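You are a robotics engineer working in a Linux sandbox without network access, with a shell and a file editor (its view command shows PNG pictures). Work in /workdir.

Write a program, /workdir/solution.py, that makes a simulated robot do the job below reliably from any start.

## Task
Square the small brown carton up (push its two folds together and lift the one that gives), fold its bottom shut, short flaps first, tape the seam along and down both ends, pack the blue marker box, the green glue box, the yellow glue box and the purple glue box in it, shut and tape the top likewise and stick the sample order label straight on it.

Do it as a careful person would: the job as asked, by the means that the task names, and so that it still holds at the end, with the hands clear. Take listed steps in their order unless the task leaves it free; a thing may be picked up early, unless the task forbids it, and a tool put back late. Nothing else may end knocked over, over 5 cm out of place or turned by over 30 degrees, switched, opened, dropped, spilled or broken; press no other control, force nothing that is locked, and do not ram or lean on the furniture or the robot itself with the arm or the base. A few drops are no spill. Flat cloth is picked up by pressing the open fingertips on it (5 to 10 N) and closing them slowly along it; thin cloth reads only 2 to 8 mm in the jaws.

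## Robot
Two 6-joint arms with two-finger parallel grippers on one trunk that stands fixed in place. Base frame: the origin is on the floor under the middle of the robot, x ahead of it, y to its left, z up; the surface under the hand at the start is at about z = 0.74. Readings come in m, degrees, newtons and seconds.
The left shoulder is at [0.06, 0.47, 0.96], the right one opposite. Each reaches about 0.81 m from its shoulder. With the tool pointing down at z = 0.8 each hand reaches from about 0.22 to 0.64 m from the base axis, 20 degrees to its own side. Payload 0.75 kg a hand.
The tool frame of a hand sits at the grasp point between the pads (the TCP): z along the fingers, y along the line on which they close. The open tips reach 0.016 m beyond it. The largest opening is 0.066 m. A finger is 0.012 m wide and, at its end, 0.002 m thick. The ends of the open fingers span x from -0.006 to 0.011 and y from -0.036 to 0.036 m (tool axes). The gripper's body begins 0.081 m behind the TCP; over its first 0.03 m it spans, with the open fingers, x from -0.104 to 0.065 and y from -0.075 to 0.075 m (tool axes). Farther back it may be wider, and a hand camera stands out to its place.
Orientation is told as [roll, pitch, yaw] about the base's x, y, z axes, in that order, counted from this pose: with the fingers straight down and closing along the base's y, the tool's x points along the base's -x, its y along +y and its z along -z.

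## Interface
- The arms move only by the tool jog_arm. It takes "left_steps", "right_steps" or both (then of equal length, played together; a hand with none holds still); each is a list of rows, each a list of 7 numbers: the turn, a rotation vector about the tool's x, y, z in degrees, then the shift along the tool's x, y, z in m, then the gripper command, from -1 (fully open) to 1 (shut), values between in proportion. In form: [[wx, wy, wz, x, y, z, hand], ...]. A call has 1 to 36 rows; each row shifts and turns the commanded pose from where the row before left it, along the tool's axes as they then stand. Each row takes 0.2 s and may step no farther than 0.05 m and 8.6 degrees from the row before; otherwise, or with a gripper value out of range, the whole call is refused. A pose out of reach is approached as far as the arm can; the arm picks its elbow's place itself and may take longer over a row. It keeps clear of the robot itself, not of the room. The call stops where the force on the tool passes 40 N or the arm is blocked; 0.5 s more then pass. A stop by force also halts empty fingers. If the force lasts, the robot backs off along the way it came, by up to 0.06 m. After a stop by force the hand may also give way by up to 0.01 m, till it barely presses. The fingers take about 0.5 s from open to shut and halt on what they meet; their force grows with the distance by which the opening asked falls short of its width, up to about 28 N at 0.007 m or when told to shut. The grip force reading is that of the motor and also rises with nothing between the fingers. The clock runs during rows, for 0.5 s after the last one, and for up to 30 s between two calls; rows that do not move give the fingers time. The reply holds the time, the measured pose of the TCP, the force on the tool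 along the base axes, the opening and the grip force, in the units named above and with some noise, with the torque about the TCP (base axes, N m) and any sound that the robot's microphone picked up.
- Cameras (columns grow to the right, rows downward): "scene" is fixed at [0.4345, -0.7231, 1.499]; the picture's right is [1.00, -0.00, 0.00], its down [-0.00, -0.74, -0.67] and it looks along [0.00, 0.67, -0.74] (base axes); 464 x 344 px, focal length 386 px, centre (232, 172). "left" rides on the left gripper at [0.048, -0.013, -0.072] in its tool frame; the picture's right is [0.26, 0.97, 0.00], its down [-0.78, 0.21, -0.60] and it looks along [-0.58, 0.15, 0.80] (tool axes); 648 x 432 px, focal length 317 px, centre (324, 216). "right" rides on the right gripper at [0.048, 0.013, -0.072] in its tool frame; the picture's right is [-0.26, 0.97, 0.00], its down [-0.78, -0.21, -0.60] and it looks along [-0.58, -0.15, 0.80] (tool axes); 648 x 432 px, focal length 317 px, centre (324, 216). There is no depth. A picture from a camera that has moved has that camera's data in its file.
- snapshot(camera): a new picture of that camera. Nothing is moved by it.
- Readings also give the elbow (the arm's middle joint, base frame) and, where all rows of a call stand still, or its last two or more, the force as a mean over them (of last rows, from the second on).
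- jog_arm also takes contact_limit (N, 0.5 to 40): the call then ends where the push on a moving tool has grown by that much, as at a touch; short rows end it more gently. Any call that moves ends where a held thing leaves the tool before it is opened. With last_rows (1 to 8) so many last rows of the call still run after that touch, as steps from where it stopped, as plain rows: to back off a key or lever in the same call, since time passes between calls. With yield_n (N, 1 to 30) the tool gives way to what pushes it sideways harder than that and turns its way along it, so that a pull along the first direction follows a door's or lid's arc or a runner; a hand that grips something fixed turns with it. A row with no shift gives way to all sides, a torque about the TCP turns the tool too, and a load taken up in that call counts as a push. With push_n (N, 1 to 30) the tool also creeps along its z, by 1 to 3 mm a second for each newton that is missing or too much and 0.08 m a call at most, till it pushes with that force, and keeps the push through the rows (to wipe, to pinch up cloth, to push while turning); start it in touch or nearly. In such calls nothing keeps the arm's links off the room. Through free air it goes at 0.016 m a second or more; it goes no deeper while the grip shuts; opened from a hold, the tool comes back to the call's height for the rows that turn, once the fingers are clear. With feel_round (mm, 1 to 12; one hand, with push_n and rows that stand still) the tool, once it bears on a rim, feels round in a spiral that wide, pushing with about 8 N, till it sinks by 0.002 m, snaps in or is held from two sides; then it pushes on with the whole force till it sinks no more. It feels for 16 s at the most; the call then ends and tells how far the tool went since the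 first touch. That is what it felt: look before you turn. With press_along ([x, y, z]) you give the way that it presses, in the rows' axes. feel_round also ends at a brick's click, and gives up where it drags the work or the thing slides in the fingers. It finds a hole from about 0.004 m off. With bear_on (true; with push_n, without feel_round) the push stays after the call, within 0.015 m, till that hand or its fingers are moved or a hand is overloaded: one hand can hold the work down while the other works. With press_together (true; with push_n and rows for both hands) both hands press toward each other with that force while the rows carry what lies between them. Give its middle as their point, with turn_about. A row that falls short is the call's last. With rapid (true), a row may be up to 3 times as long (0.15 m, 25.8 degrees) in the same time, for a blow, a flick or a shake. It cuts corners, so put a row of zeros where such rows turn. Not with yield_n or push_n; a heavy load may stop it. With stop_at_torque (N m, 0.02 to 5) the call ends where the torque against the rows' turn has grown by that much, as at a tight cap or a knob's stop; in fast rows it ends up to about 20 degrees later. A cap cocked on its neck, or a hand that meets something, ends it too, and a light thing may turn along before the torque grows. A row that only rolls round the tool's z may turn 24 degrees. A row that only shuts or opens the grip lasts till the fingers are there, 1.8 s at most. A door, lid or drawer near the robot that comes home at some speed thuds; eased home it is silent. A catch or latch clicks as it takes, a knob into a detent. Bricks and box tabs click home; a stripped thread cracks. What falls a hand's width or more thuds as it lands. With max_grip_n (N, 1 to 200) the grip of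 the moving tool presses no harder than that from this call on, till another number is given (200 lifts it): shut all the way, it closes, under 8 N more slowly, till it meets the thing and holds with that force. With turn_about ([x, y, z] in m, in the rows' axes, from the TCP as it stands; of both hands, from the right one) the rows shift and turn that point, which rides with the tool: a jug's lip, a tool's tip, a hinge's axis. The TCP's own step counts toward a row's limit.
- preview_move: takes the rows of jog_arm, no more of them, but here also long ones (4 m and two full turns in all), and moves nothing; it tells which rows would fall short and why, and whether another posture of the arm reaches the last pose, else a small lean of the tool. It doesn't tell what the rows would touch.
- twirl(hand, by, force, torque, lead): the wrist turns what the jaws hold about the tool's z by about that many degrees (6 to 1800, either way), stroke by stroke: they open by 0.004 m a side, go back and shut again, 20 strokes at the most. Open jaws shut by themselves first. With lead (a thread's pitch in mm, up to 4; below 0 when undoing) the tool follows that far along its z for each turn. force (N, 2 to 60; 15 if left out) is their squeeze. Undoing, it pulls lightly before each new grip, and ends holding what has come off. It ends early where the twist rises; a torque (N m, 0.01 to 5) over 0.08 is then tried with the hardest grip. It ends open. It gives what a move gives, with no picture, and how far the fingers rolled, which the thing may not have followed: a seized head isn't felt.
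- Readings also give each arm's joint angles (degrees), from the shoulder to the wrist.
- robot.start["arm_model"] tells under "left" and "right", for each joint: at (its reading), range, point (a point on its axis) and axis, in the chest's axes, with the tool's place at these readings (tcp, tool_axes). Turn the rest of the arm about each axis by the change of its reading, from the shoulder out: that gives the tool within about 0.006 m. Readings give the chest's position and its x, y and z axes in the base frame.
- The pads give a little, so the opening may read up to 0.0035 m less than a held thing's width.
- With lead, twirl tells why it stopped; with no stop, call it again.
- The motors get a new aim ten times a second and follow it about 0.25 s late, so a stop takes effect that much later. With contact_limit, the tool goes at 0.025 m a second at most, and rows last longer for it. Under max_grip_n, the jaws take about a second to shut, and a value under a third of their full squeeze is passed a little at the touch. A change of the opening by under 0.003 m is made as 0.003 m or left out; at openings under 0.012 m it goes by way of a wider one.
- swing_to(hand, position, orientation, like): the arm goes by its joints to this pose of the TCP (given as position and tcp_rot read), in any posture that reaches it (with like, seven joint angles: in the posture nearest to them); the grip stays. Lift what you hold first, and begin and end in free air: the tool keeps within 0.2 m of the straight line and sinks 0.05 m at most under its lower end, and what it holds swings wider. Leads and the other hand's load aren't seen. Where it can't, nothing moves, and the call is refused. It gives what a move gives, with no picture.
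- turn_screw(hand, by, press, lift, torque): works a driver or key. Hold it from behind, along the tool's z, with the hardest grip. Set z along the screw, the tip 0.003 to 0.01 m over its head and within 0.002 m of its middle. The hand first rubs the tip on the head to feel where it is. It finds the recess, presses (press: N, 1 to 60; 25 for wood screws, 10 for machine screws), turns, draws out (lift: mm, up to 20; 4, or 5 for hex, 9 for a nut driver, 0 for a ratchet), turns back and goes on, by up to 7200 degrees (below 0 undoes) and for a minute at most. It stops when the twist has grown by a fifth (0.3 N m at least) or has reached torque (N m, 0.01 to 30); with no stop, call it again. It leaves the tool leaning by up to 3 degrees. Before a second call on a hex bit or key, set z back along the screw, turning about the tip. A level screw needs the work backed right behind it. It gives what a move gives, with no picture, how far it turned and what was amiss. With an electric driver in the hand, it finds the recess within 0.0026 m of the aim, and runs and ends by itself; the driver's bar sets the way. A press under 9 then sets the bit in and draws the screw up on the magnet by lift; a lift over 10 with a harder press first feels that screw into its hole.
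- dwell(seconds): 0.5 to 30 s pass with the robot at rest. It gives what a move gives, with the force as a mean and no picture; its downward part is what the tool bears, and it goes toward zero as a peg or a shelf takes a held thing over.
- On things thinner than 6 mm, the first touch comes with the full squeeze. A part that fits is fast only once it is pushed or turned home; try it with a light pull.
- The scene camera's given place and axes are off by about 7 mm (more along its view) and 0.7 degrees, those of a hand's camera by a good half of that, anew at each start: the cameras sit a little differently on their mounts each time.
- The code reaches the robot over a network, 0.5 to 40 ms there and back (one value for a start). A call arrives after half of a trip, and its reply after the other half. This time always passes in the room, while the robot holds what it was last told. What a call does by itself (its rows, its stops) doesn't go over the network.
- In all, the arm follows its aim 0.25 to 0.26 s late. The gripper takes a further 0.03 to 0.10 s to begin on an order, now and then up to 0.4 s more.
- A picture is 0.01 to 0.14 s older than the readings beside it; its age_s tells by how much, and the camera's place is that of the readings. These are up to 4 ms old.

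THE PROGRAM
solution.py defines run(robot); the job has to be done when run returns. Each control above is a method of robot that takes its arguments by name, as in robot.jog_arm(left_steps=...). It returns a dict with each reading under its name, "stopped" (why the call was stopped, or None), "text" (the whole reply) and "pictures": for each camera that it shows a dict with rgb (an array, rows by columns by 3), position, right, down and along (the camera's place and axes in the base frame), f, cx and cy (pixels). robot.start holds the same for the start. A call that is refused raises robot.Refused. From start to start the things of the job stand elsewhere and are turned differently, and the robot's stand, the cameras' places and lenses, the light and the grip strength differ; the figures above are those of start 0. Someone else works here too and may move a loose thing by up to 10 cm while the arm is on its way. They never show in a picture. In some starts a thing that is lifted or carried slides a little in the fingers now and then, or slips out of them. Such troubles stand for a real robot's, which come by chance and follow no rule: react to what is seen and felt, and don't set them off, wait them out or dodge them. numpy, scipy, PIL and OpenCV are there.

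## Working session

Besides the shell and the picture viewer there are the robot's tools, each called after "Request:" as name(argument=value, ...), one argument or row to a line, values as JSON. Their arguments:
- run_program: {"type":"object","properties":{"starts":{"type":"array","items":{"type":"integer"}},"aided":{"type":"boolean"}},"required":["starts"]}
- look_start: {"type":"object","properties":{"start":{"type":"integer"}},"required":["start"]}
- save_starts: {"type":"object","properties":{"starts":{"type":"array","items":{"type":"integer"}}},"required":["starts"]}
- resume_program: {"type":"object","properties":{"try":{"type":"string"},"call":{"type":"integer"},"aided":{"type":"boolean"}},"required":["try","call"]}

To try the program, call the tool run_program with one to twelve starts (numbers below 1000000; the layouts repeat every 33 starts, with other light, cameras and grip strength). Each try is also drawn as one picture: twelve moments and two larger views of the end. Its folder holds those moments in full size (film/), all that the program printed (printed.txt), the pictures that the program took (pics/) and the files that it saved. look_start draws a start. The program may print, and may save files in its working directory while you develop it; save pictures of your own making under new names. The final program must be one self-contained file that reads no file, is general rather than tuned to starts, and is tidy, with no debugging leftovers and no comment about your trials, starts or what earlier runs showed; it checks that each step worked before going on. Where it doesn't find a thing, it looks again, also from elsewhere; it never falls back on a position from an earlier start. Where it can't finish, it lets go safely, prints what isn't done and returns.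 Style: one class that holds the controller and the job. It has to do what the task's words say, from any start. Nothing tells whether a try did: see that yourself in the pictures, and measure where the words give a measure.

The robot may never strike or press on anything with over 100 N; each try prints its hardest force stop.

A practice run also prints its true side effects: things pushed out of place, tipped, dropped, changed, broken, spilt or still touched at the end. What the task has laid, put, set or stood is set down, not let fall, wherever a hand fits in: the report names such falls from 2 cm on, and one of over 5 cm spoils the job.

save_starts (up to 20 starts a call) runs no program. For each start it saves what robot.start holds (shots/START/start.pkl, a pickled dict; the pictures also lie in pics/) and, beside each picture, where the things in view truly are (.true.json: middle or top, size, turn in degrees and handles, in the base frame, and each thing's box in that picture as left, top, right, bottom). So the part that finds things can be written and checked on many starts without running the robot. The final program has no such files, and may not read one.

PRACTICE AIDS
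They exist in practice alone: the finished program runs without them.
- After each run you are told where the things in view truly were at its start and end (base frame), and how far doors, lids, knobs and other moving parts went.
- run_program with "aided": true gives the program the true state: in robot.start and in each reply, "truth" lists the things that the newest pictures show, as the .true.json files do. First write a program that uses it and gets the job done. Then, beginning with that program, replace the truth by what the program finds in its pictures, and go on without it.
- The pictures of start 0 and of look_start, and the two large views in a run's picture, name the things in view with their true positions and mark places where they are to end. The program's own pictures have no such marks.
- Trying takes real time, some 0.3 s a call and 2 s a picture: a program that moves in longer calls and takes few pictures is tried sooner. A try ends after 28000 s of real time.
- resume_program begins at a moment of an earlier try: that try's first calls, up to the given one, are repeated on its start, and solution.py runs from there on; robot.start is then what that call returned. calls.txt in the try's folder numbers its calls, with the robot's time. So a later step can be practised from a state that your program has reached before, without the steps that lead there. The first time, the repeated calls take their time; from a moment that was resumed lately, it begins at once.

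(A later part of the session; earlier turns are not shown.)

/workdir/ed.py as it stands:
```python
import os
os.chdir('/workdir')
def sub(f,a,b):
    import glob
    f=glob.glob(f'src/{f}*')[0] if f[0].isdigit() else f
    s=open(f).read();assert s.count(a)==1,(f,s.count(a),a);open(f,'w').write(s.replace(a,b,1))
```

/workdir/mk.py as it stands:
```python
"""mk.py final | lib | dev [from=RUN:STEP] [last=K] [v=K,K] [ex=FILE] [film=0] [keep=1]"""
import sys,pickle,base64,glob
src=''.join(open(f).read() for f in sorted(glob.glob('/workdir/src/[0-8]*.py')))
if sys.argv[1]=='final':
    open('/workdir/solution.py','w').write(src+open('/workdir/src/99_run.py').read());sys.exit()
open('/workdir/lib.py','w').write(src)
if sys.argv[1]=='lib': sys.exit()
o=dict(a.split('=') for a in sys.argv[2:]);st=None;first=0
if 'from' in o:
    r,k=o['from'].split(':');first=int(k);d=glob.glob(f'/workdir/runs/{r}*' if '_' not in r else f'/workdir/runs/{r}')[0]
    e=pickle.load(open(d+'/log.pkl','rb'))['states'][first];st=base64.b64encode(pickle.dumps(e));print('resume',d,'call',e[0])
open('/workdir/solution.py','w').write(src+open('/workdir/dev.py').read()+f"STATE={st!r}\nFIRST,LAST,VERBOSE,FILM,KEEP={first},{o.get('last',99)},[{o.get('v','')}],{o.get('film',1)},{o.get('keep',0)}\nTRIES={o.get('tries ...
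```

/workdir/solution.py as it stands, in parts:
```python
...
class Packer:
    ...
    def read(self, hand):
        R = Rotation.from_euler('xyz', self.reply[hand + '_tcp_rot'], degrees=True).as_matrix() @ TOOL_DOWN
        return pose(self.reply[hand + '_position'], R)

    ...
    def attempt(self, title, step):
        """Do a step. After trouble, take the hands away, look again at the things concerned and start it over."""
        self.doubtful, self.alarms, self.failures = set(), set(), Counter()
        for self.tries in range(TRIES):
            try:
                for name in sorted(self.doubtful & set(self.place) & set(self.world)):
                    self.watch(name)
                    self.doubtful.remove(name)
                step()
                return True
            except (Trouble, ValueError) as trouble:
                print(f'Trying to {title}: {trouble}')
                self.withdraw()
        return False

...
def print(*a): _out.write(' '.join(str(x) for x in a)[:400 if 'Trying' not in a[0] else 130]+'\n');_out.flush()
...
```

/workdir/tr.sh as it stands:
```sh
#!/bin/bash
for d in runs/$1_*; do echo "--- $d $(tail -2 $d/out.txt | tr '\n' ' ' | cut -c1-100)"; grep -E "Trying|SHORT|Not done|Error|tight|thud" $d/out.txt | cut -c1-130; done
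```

Request:
run_program(
  starts=[363,364,365,367,369,370,371,373,374,375],
  aided=true,
)

```text
start 363: the program ran to its end; ended at 1052 s after 567 calls; force stops 0; side effects: none; picture: runs/143_start363/film.png
truly, at the start (base frame, m): small brown carton middle [0.323, -0.036, 0.742], turned -93.0 degrees; blue marker box middle [0.556, 0.23, 0.76], turned 36.0 degrees; small brown carton inside top [0.278, -0.034, 0.828], turned -93.0 degrees; green glue box middle [0.3, 0.333, 0.761], turned 77.0 degrees; yellow glue box middle [0.402, 0.186, 0.754], turned -17.0 degrees; purple glue box middle [0.444, 0.334, 0.754], turned -5.0 degrees; sample order label middle [0.513, -0.393, 0.815], turned -82.0 degrees; small brown carton left wall middle [0.324, -0.001, 0.749], turned to 2.0 degrees (shut 90.0, open 0.0); small brown carton left top flap middle [0.414, -0.006, 0.749], turned to 0.0 degrees (shut 90.0, open 0.0); small brown carton front top flap middle [0.416, -0.041, 0.742], turned to 0.0 degrees (shut 90.0, open 0.0); small brown carton left bottom flap middle [0.235, 0.003, 0.749], turned to 0.0 degrees (shut 90.0, open 0.0); small brown carton back wall middle [0.314, -0.206, 0.752], turned to 178.0 degrees (shut 90.0, open 0.0); small brown carton front bottom flap middle [0.229, -0.032, 0.742], turned to 0.0 degrees (shut 90.0, open 0.0); small brown carton back top flap middle [0.408, -0.211, 0.752], turned to 0.0 degrees (shut 90.0, open 0.0); small brown carton back bottom flap middle [0.221, -0.202, 0.752], turned to 0.0 degrees (shut 90.0, open 0.0); label feeder middle [0.539, -0.39, 0.777], turned -82.0 degrees
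truly, at the end (base frame, m): small brown carton middle [0.358, -0.139, 0.792], turned 159.0 degrees; sample order label middle [0.372, -0.095, 0.845], turned -110.0 degrees; label feeder middle [0.539, -0.39, 0.777], turned -82.0 degrees; blue tape gun middle [0.421, -0.569, 0.769], turned 4.0 degrees; small brown carton front top flap middle [0.373, -0.099, 0.843], turned to 90.6 degrees (shut 90.0, open 0.0)
truly, parts that move: small brown carton left wall turns from 90 (shut) to 0 (open) degrees: 2 at the start, 2 to 131.3 on the way, 87.8 at the end; small brown carton left top flap turns from 90 (shut) to 0 (open) degrees: 0 at the start, -38.8 to 172 on the way, 103.8 at the end; small brown carton front top flap turns from 90 (shut) to 0 (open) degrees: 0 at the start, -37 to 90.6 on the way, 90.6 at the end; small brown carton left bottom flap turns from 90 (shut) to 0 (open) degrees: 0 at the start, 0 to 172 on the way, 89.9 at the end; small brown carton back wall turns from 90 (shut) to 0 (open) degrees: 178 at the start, 48.7 to 178 on the way, 92.2 at the end; small brown carton front bottom flap turns from 90 (shut) to 0 (open) degrees: 0 at the start, 0 to 90.6 on the way, 90.2 at the end; small brown carton back top flap turns from 90 (shut) to 0 (open) degrees: 0 at the start, -46 to 90.6 on the way, 90.5 at the end; small brown carton back bottom flap turns from 90 (shut) to 0 (open) degrees: 0 at the start, 0 to 90.6 on the way, 90.2 at the end

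start 364: the program ran to its end; ended at 1069 s after 594 calls; force stops 0; side effects: none; picture: runs/143_start364/film.png
truly, at the start (base frame, m): small brown carton middle [0.384, -0.063, 0.742], turned -62.0 degrees; blue marker box middle [0.484, 0.225, 0.76], turned -179.0 degrees; small brown carton inside top [0.344, -0.084, 0.828], turned -62.0 degrees; green glue box middle [0.527, 0.126, 0.761], turned -4.0 degrees; yellow glue box middle [0.318, 0.142, 0.754], turned -146.0 degrees; purple glue box middle [0.272, 0.326, 0.754], turned 145.0 degrees; sample order label middle [0.52, -0.431, 0.815], turned -94.0 degrees; small brown carton left bottom flap middle [0.288, -0.074, 0.749], turned to 0.0 degrees (shut 90.0, open 0.0); small brown carton front bottom flap middle [0.301, -0.107, 0.742], turned to 0.0 degrees (shut 90.0, open 0.0); small brown carton left wall middle [0.367, -0.032, 0.749], turned to 2.0 degrees (shut 90.0, open 0.0); small brown carton left top flap middle [0.447, 0.01, 0.749], turned to 0.0 degrees (shut 90.0, open 0.0); small brown carton front top flap middle [0.467, -0.02, 0.742], turned to 0.0 degrees (shut 90.0, open 0.0); small brown carton back bottom flap middle [0.379, -0.257, 0.752], turned to 0.0 degrees (shut 90.0, open 0.0); small brown carton back wall middle [0.463, -0.214, 0.752], turned to 178.0 degrees (shut 90.0, open 0.0); small brown carton back top flap middle [0.546, -0.17, 0.752], turned to 0.0 degrees (shut 90.0, open 0.0)
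truly, at the end (base frame, m): small brown carton middle [0.353, -0.137, 0.792], turned 158.0 degrees; sample order label middle [0.368, -0.094, 0.845], turned -111.0 degrees; label feeder middle [0.546, -0.433, 0.777], turned -94.0 degrees; small brown carton front top flap middle [0.369, -0.097, 0.843], turned to 90.6 degrees (shut 90.0, open 0.0); blue tape gun middle [0.456, -0.594, 0.769], turned -7.0 degrees; small brown carton left top flap middle [0.456, -0.086, 0.829], turned to 103.9 degrees (shut 90.0, open 0.0)
truly, parts that move: small brown carton left bottom flap turns from 90 (shut) to 0 (open) degrees: 0 at the start, 0 to 172 on the way, 89.9 at the end; small brown carton front bottom flap turns from 90 (shut) to 0 (open) degrees: 0 at the start, 0 to 90.6 on the way, 90.2 at the end; small brown carton left wall turns from 90 (shut) to 0 (open) degrees: 2 at the start, 2 to 134.8 on the way, 88.1 at the end; small brown carton left top flap turns from 90 (shut) to 0 (open) degrees: 0 at the start, -39.9 to 172 on the way, 103.9 at the end; small brown carton front top flap turns from 90 (shut) to 0 (open) degrees: 0 at the start, -39.4 to 90.6 on the way, 90.6 at the end; small brown carton back bottom flap turns from 90 (shut) to 0 (open) degrees: 0 at the start, 0 to 90.6 on the way, 90.2 at the end; small brown carton back wall turns from 90 (shut) to 0 (open) degrees: 178 at the start, 45.2 to 178 on the way, 91.9 at the end; small brown carton back top flap turns from 90 (shut) to 0 (open) degrees: 0 at the start, -41.3 to 90.6 on the way, 90.5 at the end

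start 365: the program ran to its end; ended at 1166 s after 610 calls; force stops 0; side effects: none; picture: runs/143_start365/film.png
truly, at the start (base frame, m): small brown carton middle [0.332, 0.065, 0.742], turned -77.0 degrees; blue marker box middle [0.548, 0.364, 0.76], turned -89.0 degrees; small brown carton inside top [0.289, 0.055, 0.828], turned -77.0 degrees; green glue box middle [0.429, 0.447, 0.761], turned 91.0 degrees; yellow glue box middle [0.38, 0.304, 0.754], turned -9.0 degrees; purple glue box middle [0.313, 0.492, 0.754], turned 174.0 degrees; sample order label middle [0.379, -0.294, 0.815], turned -98.0 degrees; small brown carton back wall middle [0.371, -0.1, 0.752], turned to 178.0 degrees (shut 90.0, open 0.0); small brown carton left wall middle [0.324, 0.099, 0.749], turned to 2.0 degrees (shut 90.0, open 0.0); small brown carton back top flap middle [0.462, -0.079, 0.752], turned to 0.0 degrees (shut 90.0, open 0.0); small brown carton front top flap middle [0.423, 0.087, 0.742], turned to 0.0 degrees (shut 90.0, open 0.0); small brown carton back bottom flap middle [0.28, -0.122, 0.752], turned to 0.0 degrees (shut 90.0, open 0.0); small brown carton front bottom flap middle [0.241, 0.043, 0.742], turned to 0.0 degrees (shut 90.0, open 0.0); small brown carton left top flap middle [0.411, 0.12, 0.749], turned to 0.0 degrees (shut 90.0, open 0.0); small brown carton left bottom flap middle [0.236, 0.078, 0.749], turned to 0.0 degrees (shut 90.0, open 0.0); label feeder middle [0.404, -0.297, 0.777], turned -98.0 degrees
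truly, at the end (base frame, m): small brown carton middle [0.344, -0.124, 0.792], turned 159.0 degrees; sample order label middle [0.357, -0.08, 0.845], turned -111.0 degrees; label feeder middle [0.404, -0.297, 0.777], turned -98.0 degrees; blue tape gun middle [0.44, -0.47, 0.769], turned -19.0 degrees; small brown carton front top flap middle [0.36, -0.084, 0.843], turned to 90.5 degrees (shut 90.0, open 0.0)
truly, parts that move: small brown carton back wall turns from 90 (shut) to 0 (open) degrees: 178 at the start, 47.4 to 178 on the way, 92.3 at the end; small brown carton left wall turns from 90 (shut) to 0 (open) degrees: 2 at the start, 2 to 132.6 on the way, 87.7 at the end; small brown carton back top flap turns from 90 (shut) to 0 (open) degrees: 0 at the start, -47.1 to 90.5 on the way, 90.4 at the end; small brown carton front top flap turns from 90 (shut) to 0 (open) degrees: 0 at the start, -36.2 to 90.6 on the way, 90.5 at the end; small brown carton back bottom flap turns from 90 (shut) to 0 (open) degrees: 0 at the start, 0 to 90.6 on the way, 90.3 at the end; small brown carton front bottom flap turns from 90 (shut) to 0 (open) degrees: 0 at the start, -1.5 to 90.6 on the way, 90.3 at the end; small brown carton left top flap turns from 90 (shut) to 0 (open) degrees: 0 at the start, -38.9 to 172 on the way, 103.4 at the end; small brown carton left bottom flap turns from 90 (shut) to 0 (open) degrees: 0 at the start, -0.1 to 172 on the way, 90 at the end

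start 367: the program ran to its end; ended at 1074 s after 557 calls; force stops 0; side effects: none; picture: runs/143_start367/film.png
truly, at the start (base frame, m): blue marker box middle [0.542, 0.165, 0.76], turned 76.0 degrees; small brown carton inside top [0.229, -0.068, 0.828], turned -68.0 degrees; green glue box middle [0.379, 0.209, 0.761], turned 136.0 degrees; yellow glue box middle [0.251, 0.18, 0.754], turned -118.0 degrees; purple glue box middle [0.357, 0.354, 0.754], turned 30.0 degrees; sample order label middle [0.411, -0.394, 0.815], turned -80.0 degrees; small brown carton back wall middle [0.335, -0.208, 0.752], turned to 178.0 degrees (shut 90.0, open 0.0); small brown carton back top flap middle [0.422, -0.172, 0.752], turned to 0.0 degrees (shut 90.0, open 0.0); small brown carton front top flap middle [0.357, -0.015, 0.742], turned to 0.0 degrees (shut 90.0, open 0.0); small brown carton left wall middle [0.257, -0.018, 0.749], turned to 2.0 degrees (shut 90.0, open 0.0); small brown carton left top flap middle [0.34, 0.016, 0.749], turned to 0.0 degrees (shut 90.0, open 0.0); small brown carton back bottom flap middle [0.249, -0.244, 0.752], turned to 0.0 degrees (shut 90.0, open 0.0); small brown carton left bottom flap middle [0.174, -0.053, 0.749], turned to 0.0 degrees (shut 90.0, open 0.0); label feeder middle [0.437, -0.389, 0.777], turned -80.0 degrees
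truly, at the end (base frame, m): small brown carton middle [0.358, -0.133, 0.792], turned 159.0 degrees; sample order label middle [0.371, -0.087, 0.844], turned -110.0 degrees; label feeder middle [0.437, -0.389, 0.777], turned -80.0 degrees; blue tape gun middle [0.411, -0.566, 0.769], turned 16.0 degrees; small brown carton front top flap middle [0.373, -0.093, 0.843], turned to 90.7 degrees (shut 90.0, open 0.0)
truly, parts that move: small brown carton back wall turns from 90 (shut) to 0 (open) degrees: 178 at the start, 48.1 to 178 on the way, 91.7 at the end; small brown carton back top flap turns from 90 (shut) to 0 (open) degrees: 0 at the start, -37.8 to 90.6 on the way, 90.5 at the end; small brown carton front top flap turns from 90 (shut) to 0 (open) degrees: 0 at the start, -39.2 to 90.7 on the way, 90.7 at the end; small brown carton left wall turns from 90 (shut) to 0 (open) degrees: 2 at the start, 2 to 131.9 on the way, 88.3 at the end; small brown carton left top flap turns from 90 (shut) to 0 (open) degrees: 0 at the start, -37.7 to 172 on the way, 103.7 at the end; small brown carton back bottom flap turns from 90 (shut) to 0 (open) degrees: 0 at the start, 0 to 90.7 on the way, 90.2 at the end; small brown carton left bottom flap turns from 90 (shut) to 0 (open) degrees: 0 at the start, -0.7 to 172 on the way, 89.9 at the end; small brown carton right wall turns from 90 (shut) to 0 (open) degrees: 2 at the start, 2 to 131.9 on the way, 88.3 at the end

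start 369: the program ran to its end; ended at 1073 s after 562 calls; force stops 0; side effects: none; picture: runs/143_start369/film.png
truly, at the start (base frame, m): blue marker box middle [0.537, 0.167, 0.76], turned -83.0 degrees; small brown carton inside top [0.265, -0.02, 0.828], turned -79.0 degrees; green glue box middle [0.481, 0.433, 0.761], turned 70.0 degrees; yellow glue box middle [0.326, 0.203, 0.754], turned -54.0 degrees; purple glue box middle [0.312, 0.34, 0.754], turned -74.0 degrees; sample order label middle [0.44, -0.351, 0.815], turned -83.0 degrees; small brown carton left wall middle [0.301, 0.024, 0.749], turned to 2.0 degrees (shut 90.0, open 0.0); small brown carton front bottom flap middle [0.216, -0.029, 0.742], turned to 0.0 degrees (shut 90.0, open 0.0); small brown carton left bottom flap middle [0.213, 0.006, 0.749], turned to 0.0 degrees (shut 90.0, open 0.0); small brown carton back wall middle [0.342, -0.177, 0.752], turned to 178.0 degrees (shut 90.0, open 0.0); small brown carton back bottom flap middle [0.25, -0.196, 0.752], turned to 0.0 degrees (shut 90.0, open 0.0); small brown carton left top flap middle [0.39, 0.042, 0.749], turned to 0.0 degrees (shut 90.0, open 0.0); small brown carton front top flap middle [0.4, 0.008, 0.742], turned to 0.0 degrees (shut 90.0, open 0.0); small brown carton back top flap middle [0.434, -0.159, 0.752], turned to 0.0 degrees (shut 90.0, open 0.0); label feeder middle [0.466, -0.348, 0.777], turned -83.0 degrees
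truly, at the end (base frame, m): small brown carton middle [0.361, -0.142, 0.792], turned 159.0 degrees; sample order label middle [0.375, -0.1, 0.845], turned -111.0 degrees; label feeder middle [0.466, -0.348, 0.777], turned -83.0 degrees; blue tape gun middle [0.457, -0.527, 0.769], turned 13.0 degrees; small brown carton front top flap middle [0.376, -0.101, 0.843], turned to 90.7 degrees (shut 90.0, open 0.0); small brown carton left top flap middle [0.464, -0.089, 0.829], turned to 103.9 degrees (shut 90.0, open 0.0)
truly, parts that move: small brown carton left wall turns from 90 (shut) to 0 (open) degrees: 2 at the start, 2 to 133 on the way, 88.4 at the end; small brown carton front bottom flap turns from 90 (shut) to 0 (open) degrees: 0 at the start, -0.2 to 90.7 on the way, 90.2 at the end; small brown carton left bottom flap turns from 90 (shut) to 0 (open) degrees: 0 at the start, 0 to 172 on the way, 89.9 at the end; small brown carton back wall turns from 90 (shut) to 0 (open) degrees: 178 at the start, 47 to 178 on the way, 91.6 at the end; small brown carton back bottom flap turns from 90 (shut) to 0 (open) degrees: 0 at the start, 0 to 90.7 on the way, 90.2 at the end; small brown carton left top flap turns from 90 (shut) to 0 (open) degrees: 0 at the start, -39.2 to 172 on the way, 103.9 at the end; small brown carton front top flap turns from 90 (shut) to 0 (open) degrees: 0 at the start, -40.2 to 90.7 on the way, 90.7 at the end; small brown carton back top flap turns from 90 (shut) to 0 (open) degrees: 0 at the start, -40.3 to 90.7 on the way, 90.6 at the end

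start 370: the program ran to its end; ended at 1112 s after 584 calls; force stops 0; side effects: none; picture: runs/143_start370/film.png
truly, at the start (base frame, m): small brown carton middle [0.38, 0.125, 0.742], turned -90.0 degrees; blue marker box middle [0.518, 0.299, 0.76], turned -13.0 degrees; small brown carton inside top [0.335, 0.125, 0.828], turned -90.0 degrees; green glue box middle [0.532, 0.497, 0.761], turned 172.0 degrees; yellow glue box middle [0.351, 0.32, 0.754], turned 148.0 degrees; purple glue box middle [0.382, 0.445, 0.754], turned 72.0 degrees; sample order label middle [0.475, -0.26, 0.815], turned -90.0 degrees; small brown carton back bottom flap middle [0.286, -0.045, 0.752], turned to 0.0 degrees (shut 90.0, open 0.0); small brown carton front bottom flap middle [0.286, 0.125, 0.742], turned to 0.0 degrees (shut 90.0, open 0.0); small brown carton back wall middle [0.38, -0.045, 0.752], turned to 178.0 degrees (shut 90.0, open 0.0); small brown carton left bottom flap middle [0.29, 0.16, 0.749], turned to 0.0 degrees (shut 90.0, open 0.0); small brown carton left wall middle [0.38, 0.16, 0.749], turned to 2.0 degrees (shut 90.0, open 0.0); small brown carton back top flap middle [0.474, -0.045, 0.752], turned to 0.0 degrees (shut 90.0, open 0.0); small brown carton front top flap middle [0.474, 0.125, 0.742], turned to 0.0 degrees (shut 90.0, open 0.0); small brown carton left top flap middle [0.47, 0.16, 0.749], turned to 0.0 degrees (shut 90.0, open 0.0); label feeder middle [0.501, -0.26, 0.777], turned -90.0 degrees
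truly, at the end (base frame, m): small brown carton middle [0.357, -0.136, 0.792], turned 159.0 degrees; sample order label middle [0.372, -0.094, 0.845], turned -112.0 degrees; blue tape gun middle [0.397, -0.394, 0.769], turned 1.0 degrees; label feeder middle [0.501, -0.26, 0.777], turned -90.0 degrees; small brown carton front top flap middle [0.373, -0.096, 0.843], turned to 90.6 degrees (shut 90.0, open 0.0); small brown carton left top flap middle [0.46, -0.085, 0.829], turned to 103.7 degrees (shut 90.0, open 0.0)
truly, parts that move: small brown carton back bottom flap turns from 90 (shut) to 0 (open) degrees: 0 at the start, 0 to 90.6 on the way, 90.2 at the end; small brown carton front bottom flap turns from 90 (shut) to 0 (open) degrees: 0 at the start, -0.5 to 90.6 on the way, 90.2 at the end; small brown carton back wall turns from 90 (shut) to 0 (open) degrees: 178 at the start, 46.3 to 178 on the way, 92.2 at the end; small brown carton left bottom flap turns from 90 (shut) to 0 (open) degrees: 0 at the start, -0.2 to 172 on the way, 89.9 at the end; small brown carton left wall turns from 90 (shut) to 0 (open) degrees: 2 at the start, 2 to 133.7 on the way, 87.8 at the end; small brown carton back top flap turns from 90 (shut) to 0 (open) degrees: 0 at the start, -42.9 to 90.6 on the way, 90.5 at the end; small brown carton front top flap turns from 90 (shut) to 0 (open) degrees: 0 at the start, -41 to 90.6 on the way, 90.6 at the end; small brown carton left top flap turns from 90 (shut) to 0 (open) degrees: 0 at the start, -40.8 to 172 on the way, 103.7 at the end

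start 371: the program ran to its end; ended at 1148 s after 594 calls; force stops 0; side effects: none; picture: runs/143_start371/film.png
truly, at the start (base frame, m): small brown carton middle [0.48, 0.075, 0.742], turned -90.0 degrees; blue marker box middle [0.575, 0.28, 0.76], turned -1.0 degrees; small brown carton inside top [0.435, 0.075, 0.828], turned -90.0 degrees; green glue box middle [0.538, 0.397, 0.761], turned -121.0 degrees; yellow glue box middle [0.338, 0.269, 0.754], turned 132.0 degrees; purple glue box middle [0.355, 0.446, 0.754], turned -113.0 degrees; sample order label middle [0.575, -0.31, 0.815], turned -90.0 degrees; small brown carton back bottom flap middle [0.386, -0.095, 0.752], turned to 0.0 degrees (shut 90.0, open 0.0); small brown carton front bottom flap middle [0.386, 0.075, 0.742], turned to 0.0 degrees (shut 90.0, open 0.0); small brown carton back wall middle [0.48, -0.095, 0.752], turned to 178.0 degrees (shut 90.0, open 0.0); small brown carton left bottom flap middle [0.39, 0.11, 0.749], turned to 0.0 degrees (shut 90.0, open 0.0); small brown carton left wall middle [0.48, 0.11, 0.749], turned to 2.0 degrees (shut 90.0, open 0.0); small brown carton back top flap middle [0.574, -0.095, 0.752], turned to 0.0 degrees (shut 90.0, open 0.0); small brown carton front top flap middle [0.574, 0.075, 0.742], turned to 0.0 degrees (shut 90.0, open 0.0); small brown carton left top flap middle [0.57, 0.11, 0.749], turned to 0.0 degrees (shut 90.0, open 0.0); label feeder middle [0.601, -0.31, 0.777], turned -90.0 degrees
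truly, at the end (base frame, m): small brown carton middle [0.354, -0.138, 0.792], turned 159.0 degrees; sample order label middle [0.37, -0.093, 0.845], turned -111.0 degrees; blue tape gun middle [0.496, -0.449, 0.769], turned 10.0 degrees; small brown carton front top flap middle [0.37, -0.097, 0.843], turned to 90.6 degrees (shut 90.0, open 0.0); label feeder middle [0.601, -0.31, 0.777], turned -90.0 degrees
truly, parts that move: small brown carton back bottom flap turns from 90 (shut) to 0 (open) degrees: 0 at the start, 0 to 90.6 on the way, 90.1 at the end; small brown carton front bottom flap turns from 90 (shut) to 0 (open) degrees: 0 at the start, -0.6 to 90.6 on the way, 90.2 at the end; small brown carton back wall turns from 90 (shut) to 0 (open) degrees: 178 at the start, 46.1 to 178 on the way, 92.2 at the end; small brown carton left bottom flap turns from 90 (shut) to 0 (open) degrees: 0 at the start, -0.4 to 172 on the way, 89.9 at the end; small brown carton left wall turns from 90 (shut) to 0 (open) degrees: 2 at the start, 2 to 133.9 on the way, 87.8 at the end; small brown carton back top flap turns from 90 (shut) to 0 (open) degrees: 0 at the start, -41.1 to 90.6 on the way, 90.5 at the end; small brown carton front top flap turns from 90 (shut) to 0 (open) degrees: 0 at the start, -39.8 to 90.6 on the way, 90.6 at the end; small brown carton left top flap turns from 90 (shut) to 0 (open) degrees: 0 at the start, -40 to 172 on the way, 103.6 at the end

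start 373: the program ran to its end; ended at 1139 s after 612 calls; force stops 0; side effects: none; picture: runs/143_start373/film.png
truly, at the start (base frame, m): small brown carton middle [0.514, -0.007, 0.742], turned -90.0 degrees; blue marker box middle [0.581, 0.208, 0.76], turned -157.0 degrees; small brown carton inside top [0.47, -0.007, 0.828], turned -90.0 degrees; green glue box middle [0.377, 0.303, 0.761], turned -11.0 degrees; yellow glue box middle [0.364, 0.178, 0.754], turned 53.0 degrees; purple glue box middle [0.322, -0.038, 0.754], turned -84.0 degrees; sample order label middle [0.476, -0.377, 0.815], turned -103.0 degrees; small brown carton left bottom flap middle [0.425, 0.029, 0.749], turned to 0.0 degrees (shut 90.0, open 0.0); small brown carton front bottom flap middle [0.421, -0.006, 0.742], turned to 0.0 degrees (shut 90.0, open 0.0); small brown carton left wall middle [0.515, 0.028, 0.749], turned to 2.0 degrees (shut 90.0, open 0.0); small brown carton back bottom flap middle [0.419, -0.176, 0.752], turned to 0.0 degrees (shut 90.0, open 0.0); small brown carton right bottom flap middle [0.423, -0.211, 0.745], turned to -0.0 degrees (shut 90.0, open 0.0); small brown carton left top flap middle [0.605, 0.028, 0.749], turned to 0.0 degrees (shut 90.0, open 0.0); small brown carton back wall middle [0.513, -0.177, 0.752], turned to 178.0 degrees (shut 90.0, open 0.0); small brown carton front top flap middle [0.608, -0.008, 0.742], turned to 0.0 degrees (shut 90.0, open 0.0)
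truly, at the end (base frame, m): small brown carton middle [0.36, -0.136, 0.792], turned 159.0 degrees; sample order label middle [0.375, -0.092, 0.845], turned -111.0 degrees; label feeder middle [0.501, -0.383, 0.777], turned -103.0 degrees; small brown carton front top flap middle [0.375, -0.095, 0.843], turned to 90.6 degrees (shut 90.0, open 0.0); blue tape gun middle [0.492, -0.58, 0.769], turned -3.0 degrees; small brown carton left top flap middle [0.462, -0.083, 0.829], turned to 103.7 degrees (shut 90.0, open 0.0)
truly, parts that move: small brown carton left bottom flap turns from 90 (shut) to 0 (open) degrees: 0 at the start, 0 to 172 on the way, 90 at the end; small brown carton front bottom flap turns from 90 (shut) to 0 (open) degrees: 0 at the start, -0.8 to 90.6 on the way, 90.2 at the end; small brown carton left wall turns from 90 (shut) to 0 (open) degrees: 2 at the start, 2 to 133.1 on the way, 87.8 at the end; small brown carton back bottom flap turns from 90 (shut) to 0 (open) degrees: 0 at the start, 0 to 90.6 on the way, 90.3 at the end; small brown carton right bottom flap turns from 90 (shut) to 0 (open) degrees: -0 at the start, -0.6 to 172 on the way, 89.8 at the end; small brown carton left top flap turns from 90 (shut) to 0 (open) degrees: 0 at the start, -40.2 to 172 on the way, 103.7 at the end; small brown carton back wall turns from 90 (shut) to 0 (open) degrees: 178 at the start, 46.9 to 178 on the way, 92.2 at the end; small brown carton front top flap turns from 90 (shut) to 0 (open) degrees: 0 at the start, -39 to 90.6 on the way, 90.6 at the end

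start 374: the program ran to its end; ended at 1075 s after 587 calls; force stops 0; side effects: none; picture: runs/143_start374/film.png
truly, at the start (base frame, m): small brown carton middle [0.453, 0.017, 0.742], turned -76.0 degrees; blue marker box middle [0.481, 0.221, 0.76], turned -152.0 degrees; small brown carton inside top [0.41, 0.007, 0.828], turned -76.0 degrees; green glue box middle [0.397, 0.38, 0.761], turned 55.0 degrees; yellow glue box middle [0.31, 0.233, 0.754], turned 153.0 degrees; purple glue box middle [0.576, 0.459, 0.754], turned 148.0 degrees; sample order label middle [0.524, -0.334, 0.815], turned -96.0 degrees; small brown carton front bottom flap middle [0.362, -0.005, 0.742], turned to 0.0 degrees (shut 90.0, open 0.0); small brown carton left bottom flap middle [0.357, 0.03, 0.749], turned to 0.0 degrees (shut 90.0, open 0.0); small brown carton back bottom flap middle [0.403, -0.17, 0.752], turned to 0.0 degrees (shut 90.0, open 0.0); small brown carton left wall middle [0.445, 0.052, 0.749], turned to 2.0 degrees (shut 90.0, open 0.0); small brown carton back wall middle [0.494, -0.147, 0.752], turned to 178.0 degrees (shut 90.0, open 0.0); small brown carton left top flap middle [0.532, 0.073, 0.749], turned to 0.0 degrees (shut 90.0, open 0.0); small brown carton front top flap middle [0.544, 0.04, 0.742], turned to 0.0 degrees (shut 90.0, open 0.0); small brown carton back top flap middle [0.585, -0.125, 0.752], turned to 0.0 degrees (shut 90.0, open 0.0); label feeder middle [0.55, -0.337, 0.777], turned -96.0 degrees
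truly, at the end (base frame, m): small brown carton middle [0.357, -0.138, 0.792], turned 160.0 degrees; sample order label middle [0.369, -0.093, 0.845], turned -110.0 degrees; label feeder middle [0.55, -0.337, 0.777], turned -96.0 degrees; small brown carton front top flap middle [0.372, -0.098, 0.843], turned to 90.6 degrees (shut 90.0, open 0.0); blue tape gun middle [0.518, -0.541, 0.769], turned 20.0 degrees
truly, parts that move: small brown carton front bottom flap turns from 90 (shut) to 0 (open) degrees: 0 at the start, -0.8 to 90.8 on the way, 90.2 at the end; small brown carton left bottom flap turns from 90 (shut) to 0 (open) degrees: 0 at the start, -0.1 to 172 on the way, 89.9 at the end; small brown carton back bottom flap turns from 90 (shut) to 0 (open) degrees: 0 at the start, -0.2 to 90.7 on the way, 90.2 at the end; small brown carton left wall turns from 90 (shut) to 0 (open) degrees: 2 at the start, 2 to 135 on the way, 88.6 at the end; small brown carton back wall turns from 90 (shut) to 0 (open) degrees: 178 at the start, 45 to 178 on the way, 91.4 at the end; small brown carton left top flap turns from 90 (shut) to 0 (open) degrees: 0 at the start, -39.4 to 167.1 on the way, 100.7 at the end; small brown carton front top flap turns from 90 (shut) to 0 (open) degrees: 0 at the start, -40 to 90.6 on the way, 90.6 at the end; small brown carton back top flap turns from 90 (shut) to 0 (open) degrees: 0 at the start, -41 to 90.7 on the way, 90.6 at the end

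start 375: the program ran to its end; ended at 1007 s after 539 calls; force stops 0; side effects: none; picture: runs/143_start375/film.png
truly, at the start (base frame, m): small brown carton middle [0.48, 0.025, 0.742], turned -90.0 degrees; blue marker box middle [0.478, 0.425, 0.76], turned -148.0 degrees; small brown carton inside top [0.435, 0.025, 0.828], turned -90.0 degrees; green glue box middle [0.656, 0.23, 0.761], turned -87.0 degrees; yellow glue box middle [0.472, 0.227, 0.754], turned -110.0 degrees; purple glue box middle [0.334, 0.335, 0.754], turned -61.0 degrees; sample order label middle [0.575, -0.36, 0.815], turned -90.0 degrees; small brown carton back bottom flap middle [0.386, -0.145, 0.752], turned to 0.0 degrees (shut 90.0, open 0.0); small brown carton front bottom flap middle [0.386, 0.025, 0.742], turned to 0.0 degrees (shut 90.0, open 0.0); small brown carton left bottom flap middle [0.39, 0.06, 0.749], turned to 0.0 degrees (shut 90.0, open 0.0); small brown carton right bottom flap middle [0.39, -0.18, 0.745], turned to -0.0 degrees (shut 90.0, open 0.0); small brown carton back wall middle [0.48, -0.145, 0.752], turned to 178.0 degrees (shut 90.0, open 0.0); small brown carton left wall middle [0.48, 0.06, 0.749], turned to 2.0 degrees (shut 90.0, open 0.0); small brown carton right wall middle [0.48, -0.18, 0.745], turned to 2.0 degrees (shut 90.0, open 0.0); small brown carton back top flap middle [0.574, -0.145, 0.752], turned to 0.0 degrees (shut 90.0, open 0.0); small brown carton front top flap middle [0.574, 0.025, 0.742], turned to 0.0 degrees (shut 90.0, open 0.0)
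truly, at the end (base frame, m): small brown carton middle [0.364, -0.134, 0.792], turned 160.0 degrees; sample order label middle [0.378, -0.09, 0.845], turned -110.0 degrees; blue tape gun middle [0.497, -0.498, 0.769], turned 9.0 degrees; label feeder middle [0.601, -0.36, 0.777], turned -90.0 degrees; small brown carton front top flap middle [0.378, -0.093, 0.843], turned to 90.6 degrees (shut 90.0, open 0.0)
truly, parts that move: small brown carton back bottom flap turns from 90 (shut) to 0 (open) degrees: 0 at the start, 0 to 90.6 on the way, 90.1 at the end; small brown carton front bottom flap turns from 90 (shut) to 0 (open) degrees: 0 at the start, 0 to 90.6 on the way, 90.2 at the end; small brown carton left bottom flap turns from 90 (shut) to 0 (open) degrees: 0 at the start, 0 to 172 on the way, 89.9 at the end; small brown carton right bottom flap turns from 90 (shut) to 0 (open) degrees: -0 at the start, -0.7 to 172 on the way, 89.8 at the end; small brown carton back wall turns from 90 (shut) to 0 (open) degrees: 178 at the start, 46.3 to 178 on the way, 92.2 at the end; small brown carton left wall turns from 90 (shut) to 0 (open) degrees: 2 at the start, 2 to 133.7 on the way, 87.8 at the end; small brown carton right wall turns from 90 (shut) to 0 (open) degrees: 2 at the start, 2 to 133.7 on the way, 87.8 at the end; small brown carton back top flap turns from 90 (shut) to 0 (open) degrees: 0 at the start, -39.4 to 90.6 on the way, 90.5 at the end
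```

```bash
cd /workdir; ./tr.sh 143
```

```text
--- runs/143_start363 The carton is packed, taped and labelled. time 1052.1 calls 567 
--- runs/143_start364 The carton is packed, taped and labelled. time 1069.2 calls 594 
Trying to make room: the blue is not where it was
Trying to pack the green box: the green is not where it was
--- runs/143_start365 The carton is packed, taped and labelled. time 1165.5 calls 610 
Trying to make room: stopped in row 4 (left hand): the held thing left the tool; the commanded pose is now the measured one
Trying to pack the yellow box: stopped in row 4 (left hand): the held thing left the tool; the commanded pose is now the measured 
Trying to stick the label on: the label is not where it was
--- runs/143_start367 The carton is packed, taped and labelled. time 1074.0 calls 557 
  tight right 5
--- runs/143_start369 The carton is packed, taped and labelled. time 1073.2 calls 562 
Trying to tape the bottom: stopped in row 14 (right hand): the held thing left the tool; the commanded pose is now the measured on
--- runs/143_start370 The carton is packed, taped and labelled. time 1112.0 calls 584 
Trying to fold the short bottom flaps: the carton is not where it was
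Trying to fold the long bottom flaps: the carton is not where it was
--- runs/143_start371 The carton is packed, taped and labelled. time 1147.7 calls 594 
Trying to make room: the blue is not where it was
  tight right 4
  tight right 5
Trying to pack the blue box: stopped in row 7 (left hand): the held thing left the tool; the commanded pose is now the measured on
--- runs/143_start373 The carton is packed, taped and labelled. time 1138.7 calls 612 
Trying to make room: the yellow is not where it was
--- runs/143_start374 The carton is packed, taped and labelled. time 1074.5 calls 587 
Trying to make room: the green is not where it was
Trying to pack the blue box: the blue is not where it was
--- runs/143_start375 The carton is packed, taped and labelled. time 1006.7 calls 539 
```

```bash
cd /workdir && awk '/== 6 /{f=1} /== 8 /{f=0} f' runs/143_start369/out.txt | cut -c1-200; awk '/== 4 /{f=1} /== 6 /{f=0} f' runs/143_start370/out.txt | cut -c1-200
```

```text
== 6 tape the bottom n164 t295
  do action [50, 0] [0]
  conf 167 gun (-1,2,0) 269 37
  conf 171 gun (0,0,0) 251 60
  do show_gun [20] [0]
STOP 175 stopped in row 14 (right hand): the held thing left the tool; the commanded pose is now the measured one
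Trying to tape the bottom: stopped in row 14 (right hand): the held thing left the tool; the commanded pose is now the measured on
  see 185 gun  (429,-649,27) moved(-35,-112,-12) err(-1,3,2) 0.89 247 0.04 12 upended 2
  do action [50, 0] [0]
  conf 189 gun (0,3,-1) 218 83
  conf 192 gun (0,4,-1) 167 131
  do show_gun [20] [0]
  inspect 202 (0,0,-1,0,0,1) 0.81 161 true roller(3,-5,3) centre(3,-5,1)
  do stroke [20] [0, 0]
  conf 206 carton (-1,-1,0) 45 7
    213 heard: rip
[215] follow 2 R(490,-86,1098) e(-5,4,3) F(13,4,-1) g22| roller(143,-5,-34) model(121,4,-31) B(343,-131,876) y-20 t90 BB91 FB91 LB104 LW88 RB104 
    216 heard: rip
    219 heard: rip
    220 heard: rip, rip
    225 heard: rip, rip, rip, rip
    229 heard: rip
[230] follow 0 R(86,61,1016) e(3,-1,-3) F(-5,1,-2) g22| roller(-130,-9,-24) model(-132,-3,-13) B(343,-134,876) y-20 t90 BB91 FB91 LB104 LW88 RB104 
    231 heard: rip
    233 heard: snap
  see 238 carton  (370,-45,-20,90,93,100,87,100) moved(0,2,0) err(-5,5,0) 0.98 203
[240] end B(342,-131,876) y-20 t90 BB91 FB91 LB104 LW88 RB104 
== 7 put the gun down n240 t452
  do action [50, 0, 0] [0]
  see 249 gun  (455,-520,13) moved(5,1,-1) err(0,6,1) 0.89 124
[251] end B(342,-131,876) y-20 t90 
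== 4 fold the short bottom flaps n146 t268
  do action [0, 18] [0, 0]
  conf 149 carton (1,-1,0) 31 41
Trying to fold the short bottom flaps: the carton is not where it was
  see 159 carton  (366,0,-90,90,0,2,2,1) moved(0,0,0) err(-2,3,1) 0.95 407
  do action [0, 18] [0, 0]
  conf 163 carton (1,-2,0) 24 45
  see 173 carton  (367,-46,-20,90,1,100,1,100) moved(-3,4,0) err(-2,4,0) 0.99 303
[175] end B(338,-131,876) y-20 t90 LB104 LW89 RB104 
== 5 fold the long bottom flaps n175 t317
  do action [48] [0, 0]
  conf 178 carton (0,0,0) 27 43
Trying to fold the long bottom flaps: the carton is not where it was
  see 186 carton  (367,-46,-20,90,-1,99,1,100) moved(0,0,0) err(-2,4,0) 1.00 309
  do action [48] [0, 0]
  conf 190 carton (1,0,0) 26 45
  see 198 carton  (366,-46,-20,89,57,100,53,100) moved(-1,0,0) err(-3,4,0) 0.90 350
[200] end B(337,-131,876) y-20 t90 BB52 FB52 LB104 LW88 RB104 
```

```bash
cd /workdir
python3 mk.py final && wc solution.py && python3 -m pyflakes solution.py 2>&1 | head; python3 - <<'E'
import ast,re
s=open('/workdir/solution.py').read();t=ast.parse(s)
names=[n.name for n in ast.walk(t) if isinstance(n,ast.FunctionDef)]
print('unused',[n for n in set(names) if len(re.findall(r'\b'+n+r'\b',s))<2])
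consts=[x.id for n in t.body if isinstance(n,ast.Assign) for tt in n.targets for x in ast.walk(tt) if isinstance(x,ast.Name)]
print('unused consts',[n for n in consts if len(re.findall(r'\b'+n+r'\b',s))<2])
print(max(map(len,s.split('\n'))),[c.name for c in t.body if isinstance(c,ast.ClassDef)])
E
grep -n "#" solution.py | cut -c1-170; grep -n "print(\|open(" solution.py | cut -c1-140; sed -n 1,32p solution.py; tail -12 solution.py
```

```text
  1960  12279 100484 solution.py
python3.13: No module named pyflakes
unused ['__init__']
unused consts []
143 ['Packer']
20:# The arms. Angles are in degrees, lengths in metres.
33:# Spheres that fill a hand, in the tool's axes: x, y, z, radius, and the jaw that they ride on.
42:# Postures that show the table from many sides, and the spread of each arm's errors.
50:# The things. The carton's length, width and height are those between its creases.
58:# Where the carton best stands while its bottom is shut, while it is packed and while its top is shut.
61:# For each box: its place and yaw in the carton, its roll, the tool's tilt, and by how much the fingers open to let it go.
65:# After each box: between which marks along the carton the middles of boxes must lie, for the next box and the short flaps.
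69:# The stages of the carton, with the angles of its walls, long flaps and short flaps, and how far they may be off in each stance.
74:# Colours: least and most hue, and least saturation.
77:# Colours inside the carton: the logarithms of red and of blue over green, less those of the card.
82:# What is raised where a step does not work.
86:# ---- Geometry
198:# ---- The arms
249:# ---- Solids
296:# ---- The shapes of the things: for each colour, the corners of some cuboids. Their figures begin with x, y and yaw.
363:# ---- Calibration
431:# ---- Finding shapes in pictures
622:        # The arms: their models, what they were told, and what they hold and push.
634:        # Planning: whether motions are only thought through and need room to spare, the wrists' postures and what may be touched.
639:        # The room: the figures of the things, and the cuboids that fill them and the furniture.
650:    # ---- Readings and motion
822:    # ---- Planning
967:    # ---- Seeing
1130:    # ---- The boxes
1360:    # ---- The carton
1660:    # ---- The tape
1784:    # ---- The label
1880:    # ---- The job
1931:                print(f'Trying to {title}: {trouble}')
1954:                print('Not done:', '; '.join(list(steps)[k:]))
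1956:        print('The carton is packed, taped and labelled.')
"""Square up a carton, tape its bottom, pack four boxes, tape its top and label it."""
from collections import Counter
from contextlib import suppress
from functools import partial
from itertools import combinations, product
from types import SimpleNamespace

import cv2
import numpy as np
from scipy.optimize import least_squares
from scipy.sparse import csgraph
from scipy.spatial.transform import Rotation

X, Y, Z = np.eye(3)
HANDS = LEFT, RIGHT = 'left', 'right'
SIDE, OTHER = {LEFT: 1., RIGHT: -1.}, {LEFT: RIGHT, RIGHT: LEFT}
TABLE = .74
TRIES = 8

# The arms. Angles are in degrees, lengths in metres.
SHOULDER = {h: np.array([.06, .47 * SIDE[h], .96]) for h in HANDS}
JOINT_SIGN = {LEFT: np.array([-1., 1, 1, -1, 1, -1]), RIGHT: np.ones(6)}
JOINT_MIN = np.array([-175., -104, 2, -175, -105, -175])
JOINT_MAX = np.array([175., 70, 178, 175, 126, 175])
UPPER_ARM, FOREARM, HAND_LENGTH = np.array([.0595, 0, .3]), .3, .2
TOOL_DOWN = np.diag([-1., 1, -1])
FRICTION = np.array([.19, .98, .40, .16, .20, .20])
SAG = np.array([0, .27, .10, .45, .30, 0])
ARM_MASSES, SHOULDER_TORQUE = np.array([1.26, 1.18, .485]), 14.
OPEN, TIP = .066, .016
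GIVE = np.array([.29, .15, .13, .7, .45, 3.6])

    def work(self):
        steps = self.steps()
        for k, (title, step) in enumerate(steps.items()):
            if not self.attempt(title, step):
                self.give_up()
                print('Not done:', '; '.join(list(steps)[k:]))
                return
        print('The carton is packed, taped and labelled.')


def run(robot):
    Packer(robot).work()
```

```bash
cd /workdir && python3 - <<'E'
from ed import *
sub('80',"except (Trouble, ValueError) as trouble:","except (Trouble, ValueError, LookupError) as trouble:")
E
python3 mk.py final && cp solution.py final_b.py && rm -rf src_b && cp -r src src_b && python3 -c "import solution" && ls runs | sed 's/.*start//' | sort -nu | tr '\n' ' '
```

```text
0 3 5 9 10 13 15 18 19 20 26 27 32 33 34 39 40 66 68 69 70 101 103 104 106 107 108 109 110 111 112 113 114 115 116 117 118 119 120 121 122 123 124 126 127 128 129 130 131 137 159 199 200 201 202 204 205 207 210 212 214 216 219 222 223 224 226 227 228 300 301 302 303 304 305 306 307 308 309 310 311 312 313 314 315 316 317 318 319 320 321 322 323 324 325 326 327 328 329 330 331 332 333 334 335 336 337 338 339 340 341 342 343 344 346 348 349 350 355 362 363 364 365 366 367 368 369 370 371 372 373 374 375 378 380 383 387 389 
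```

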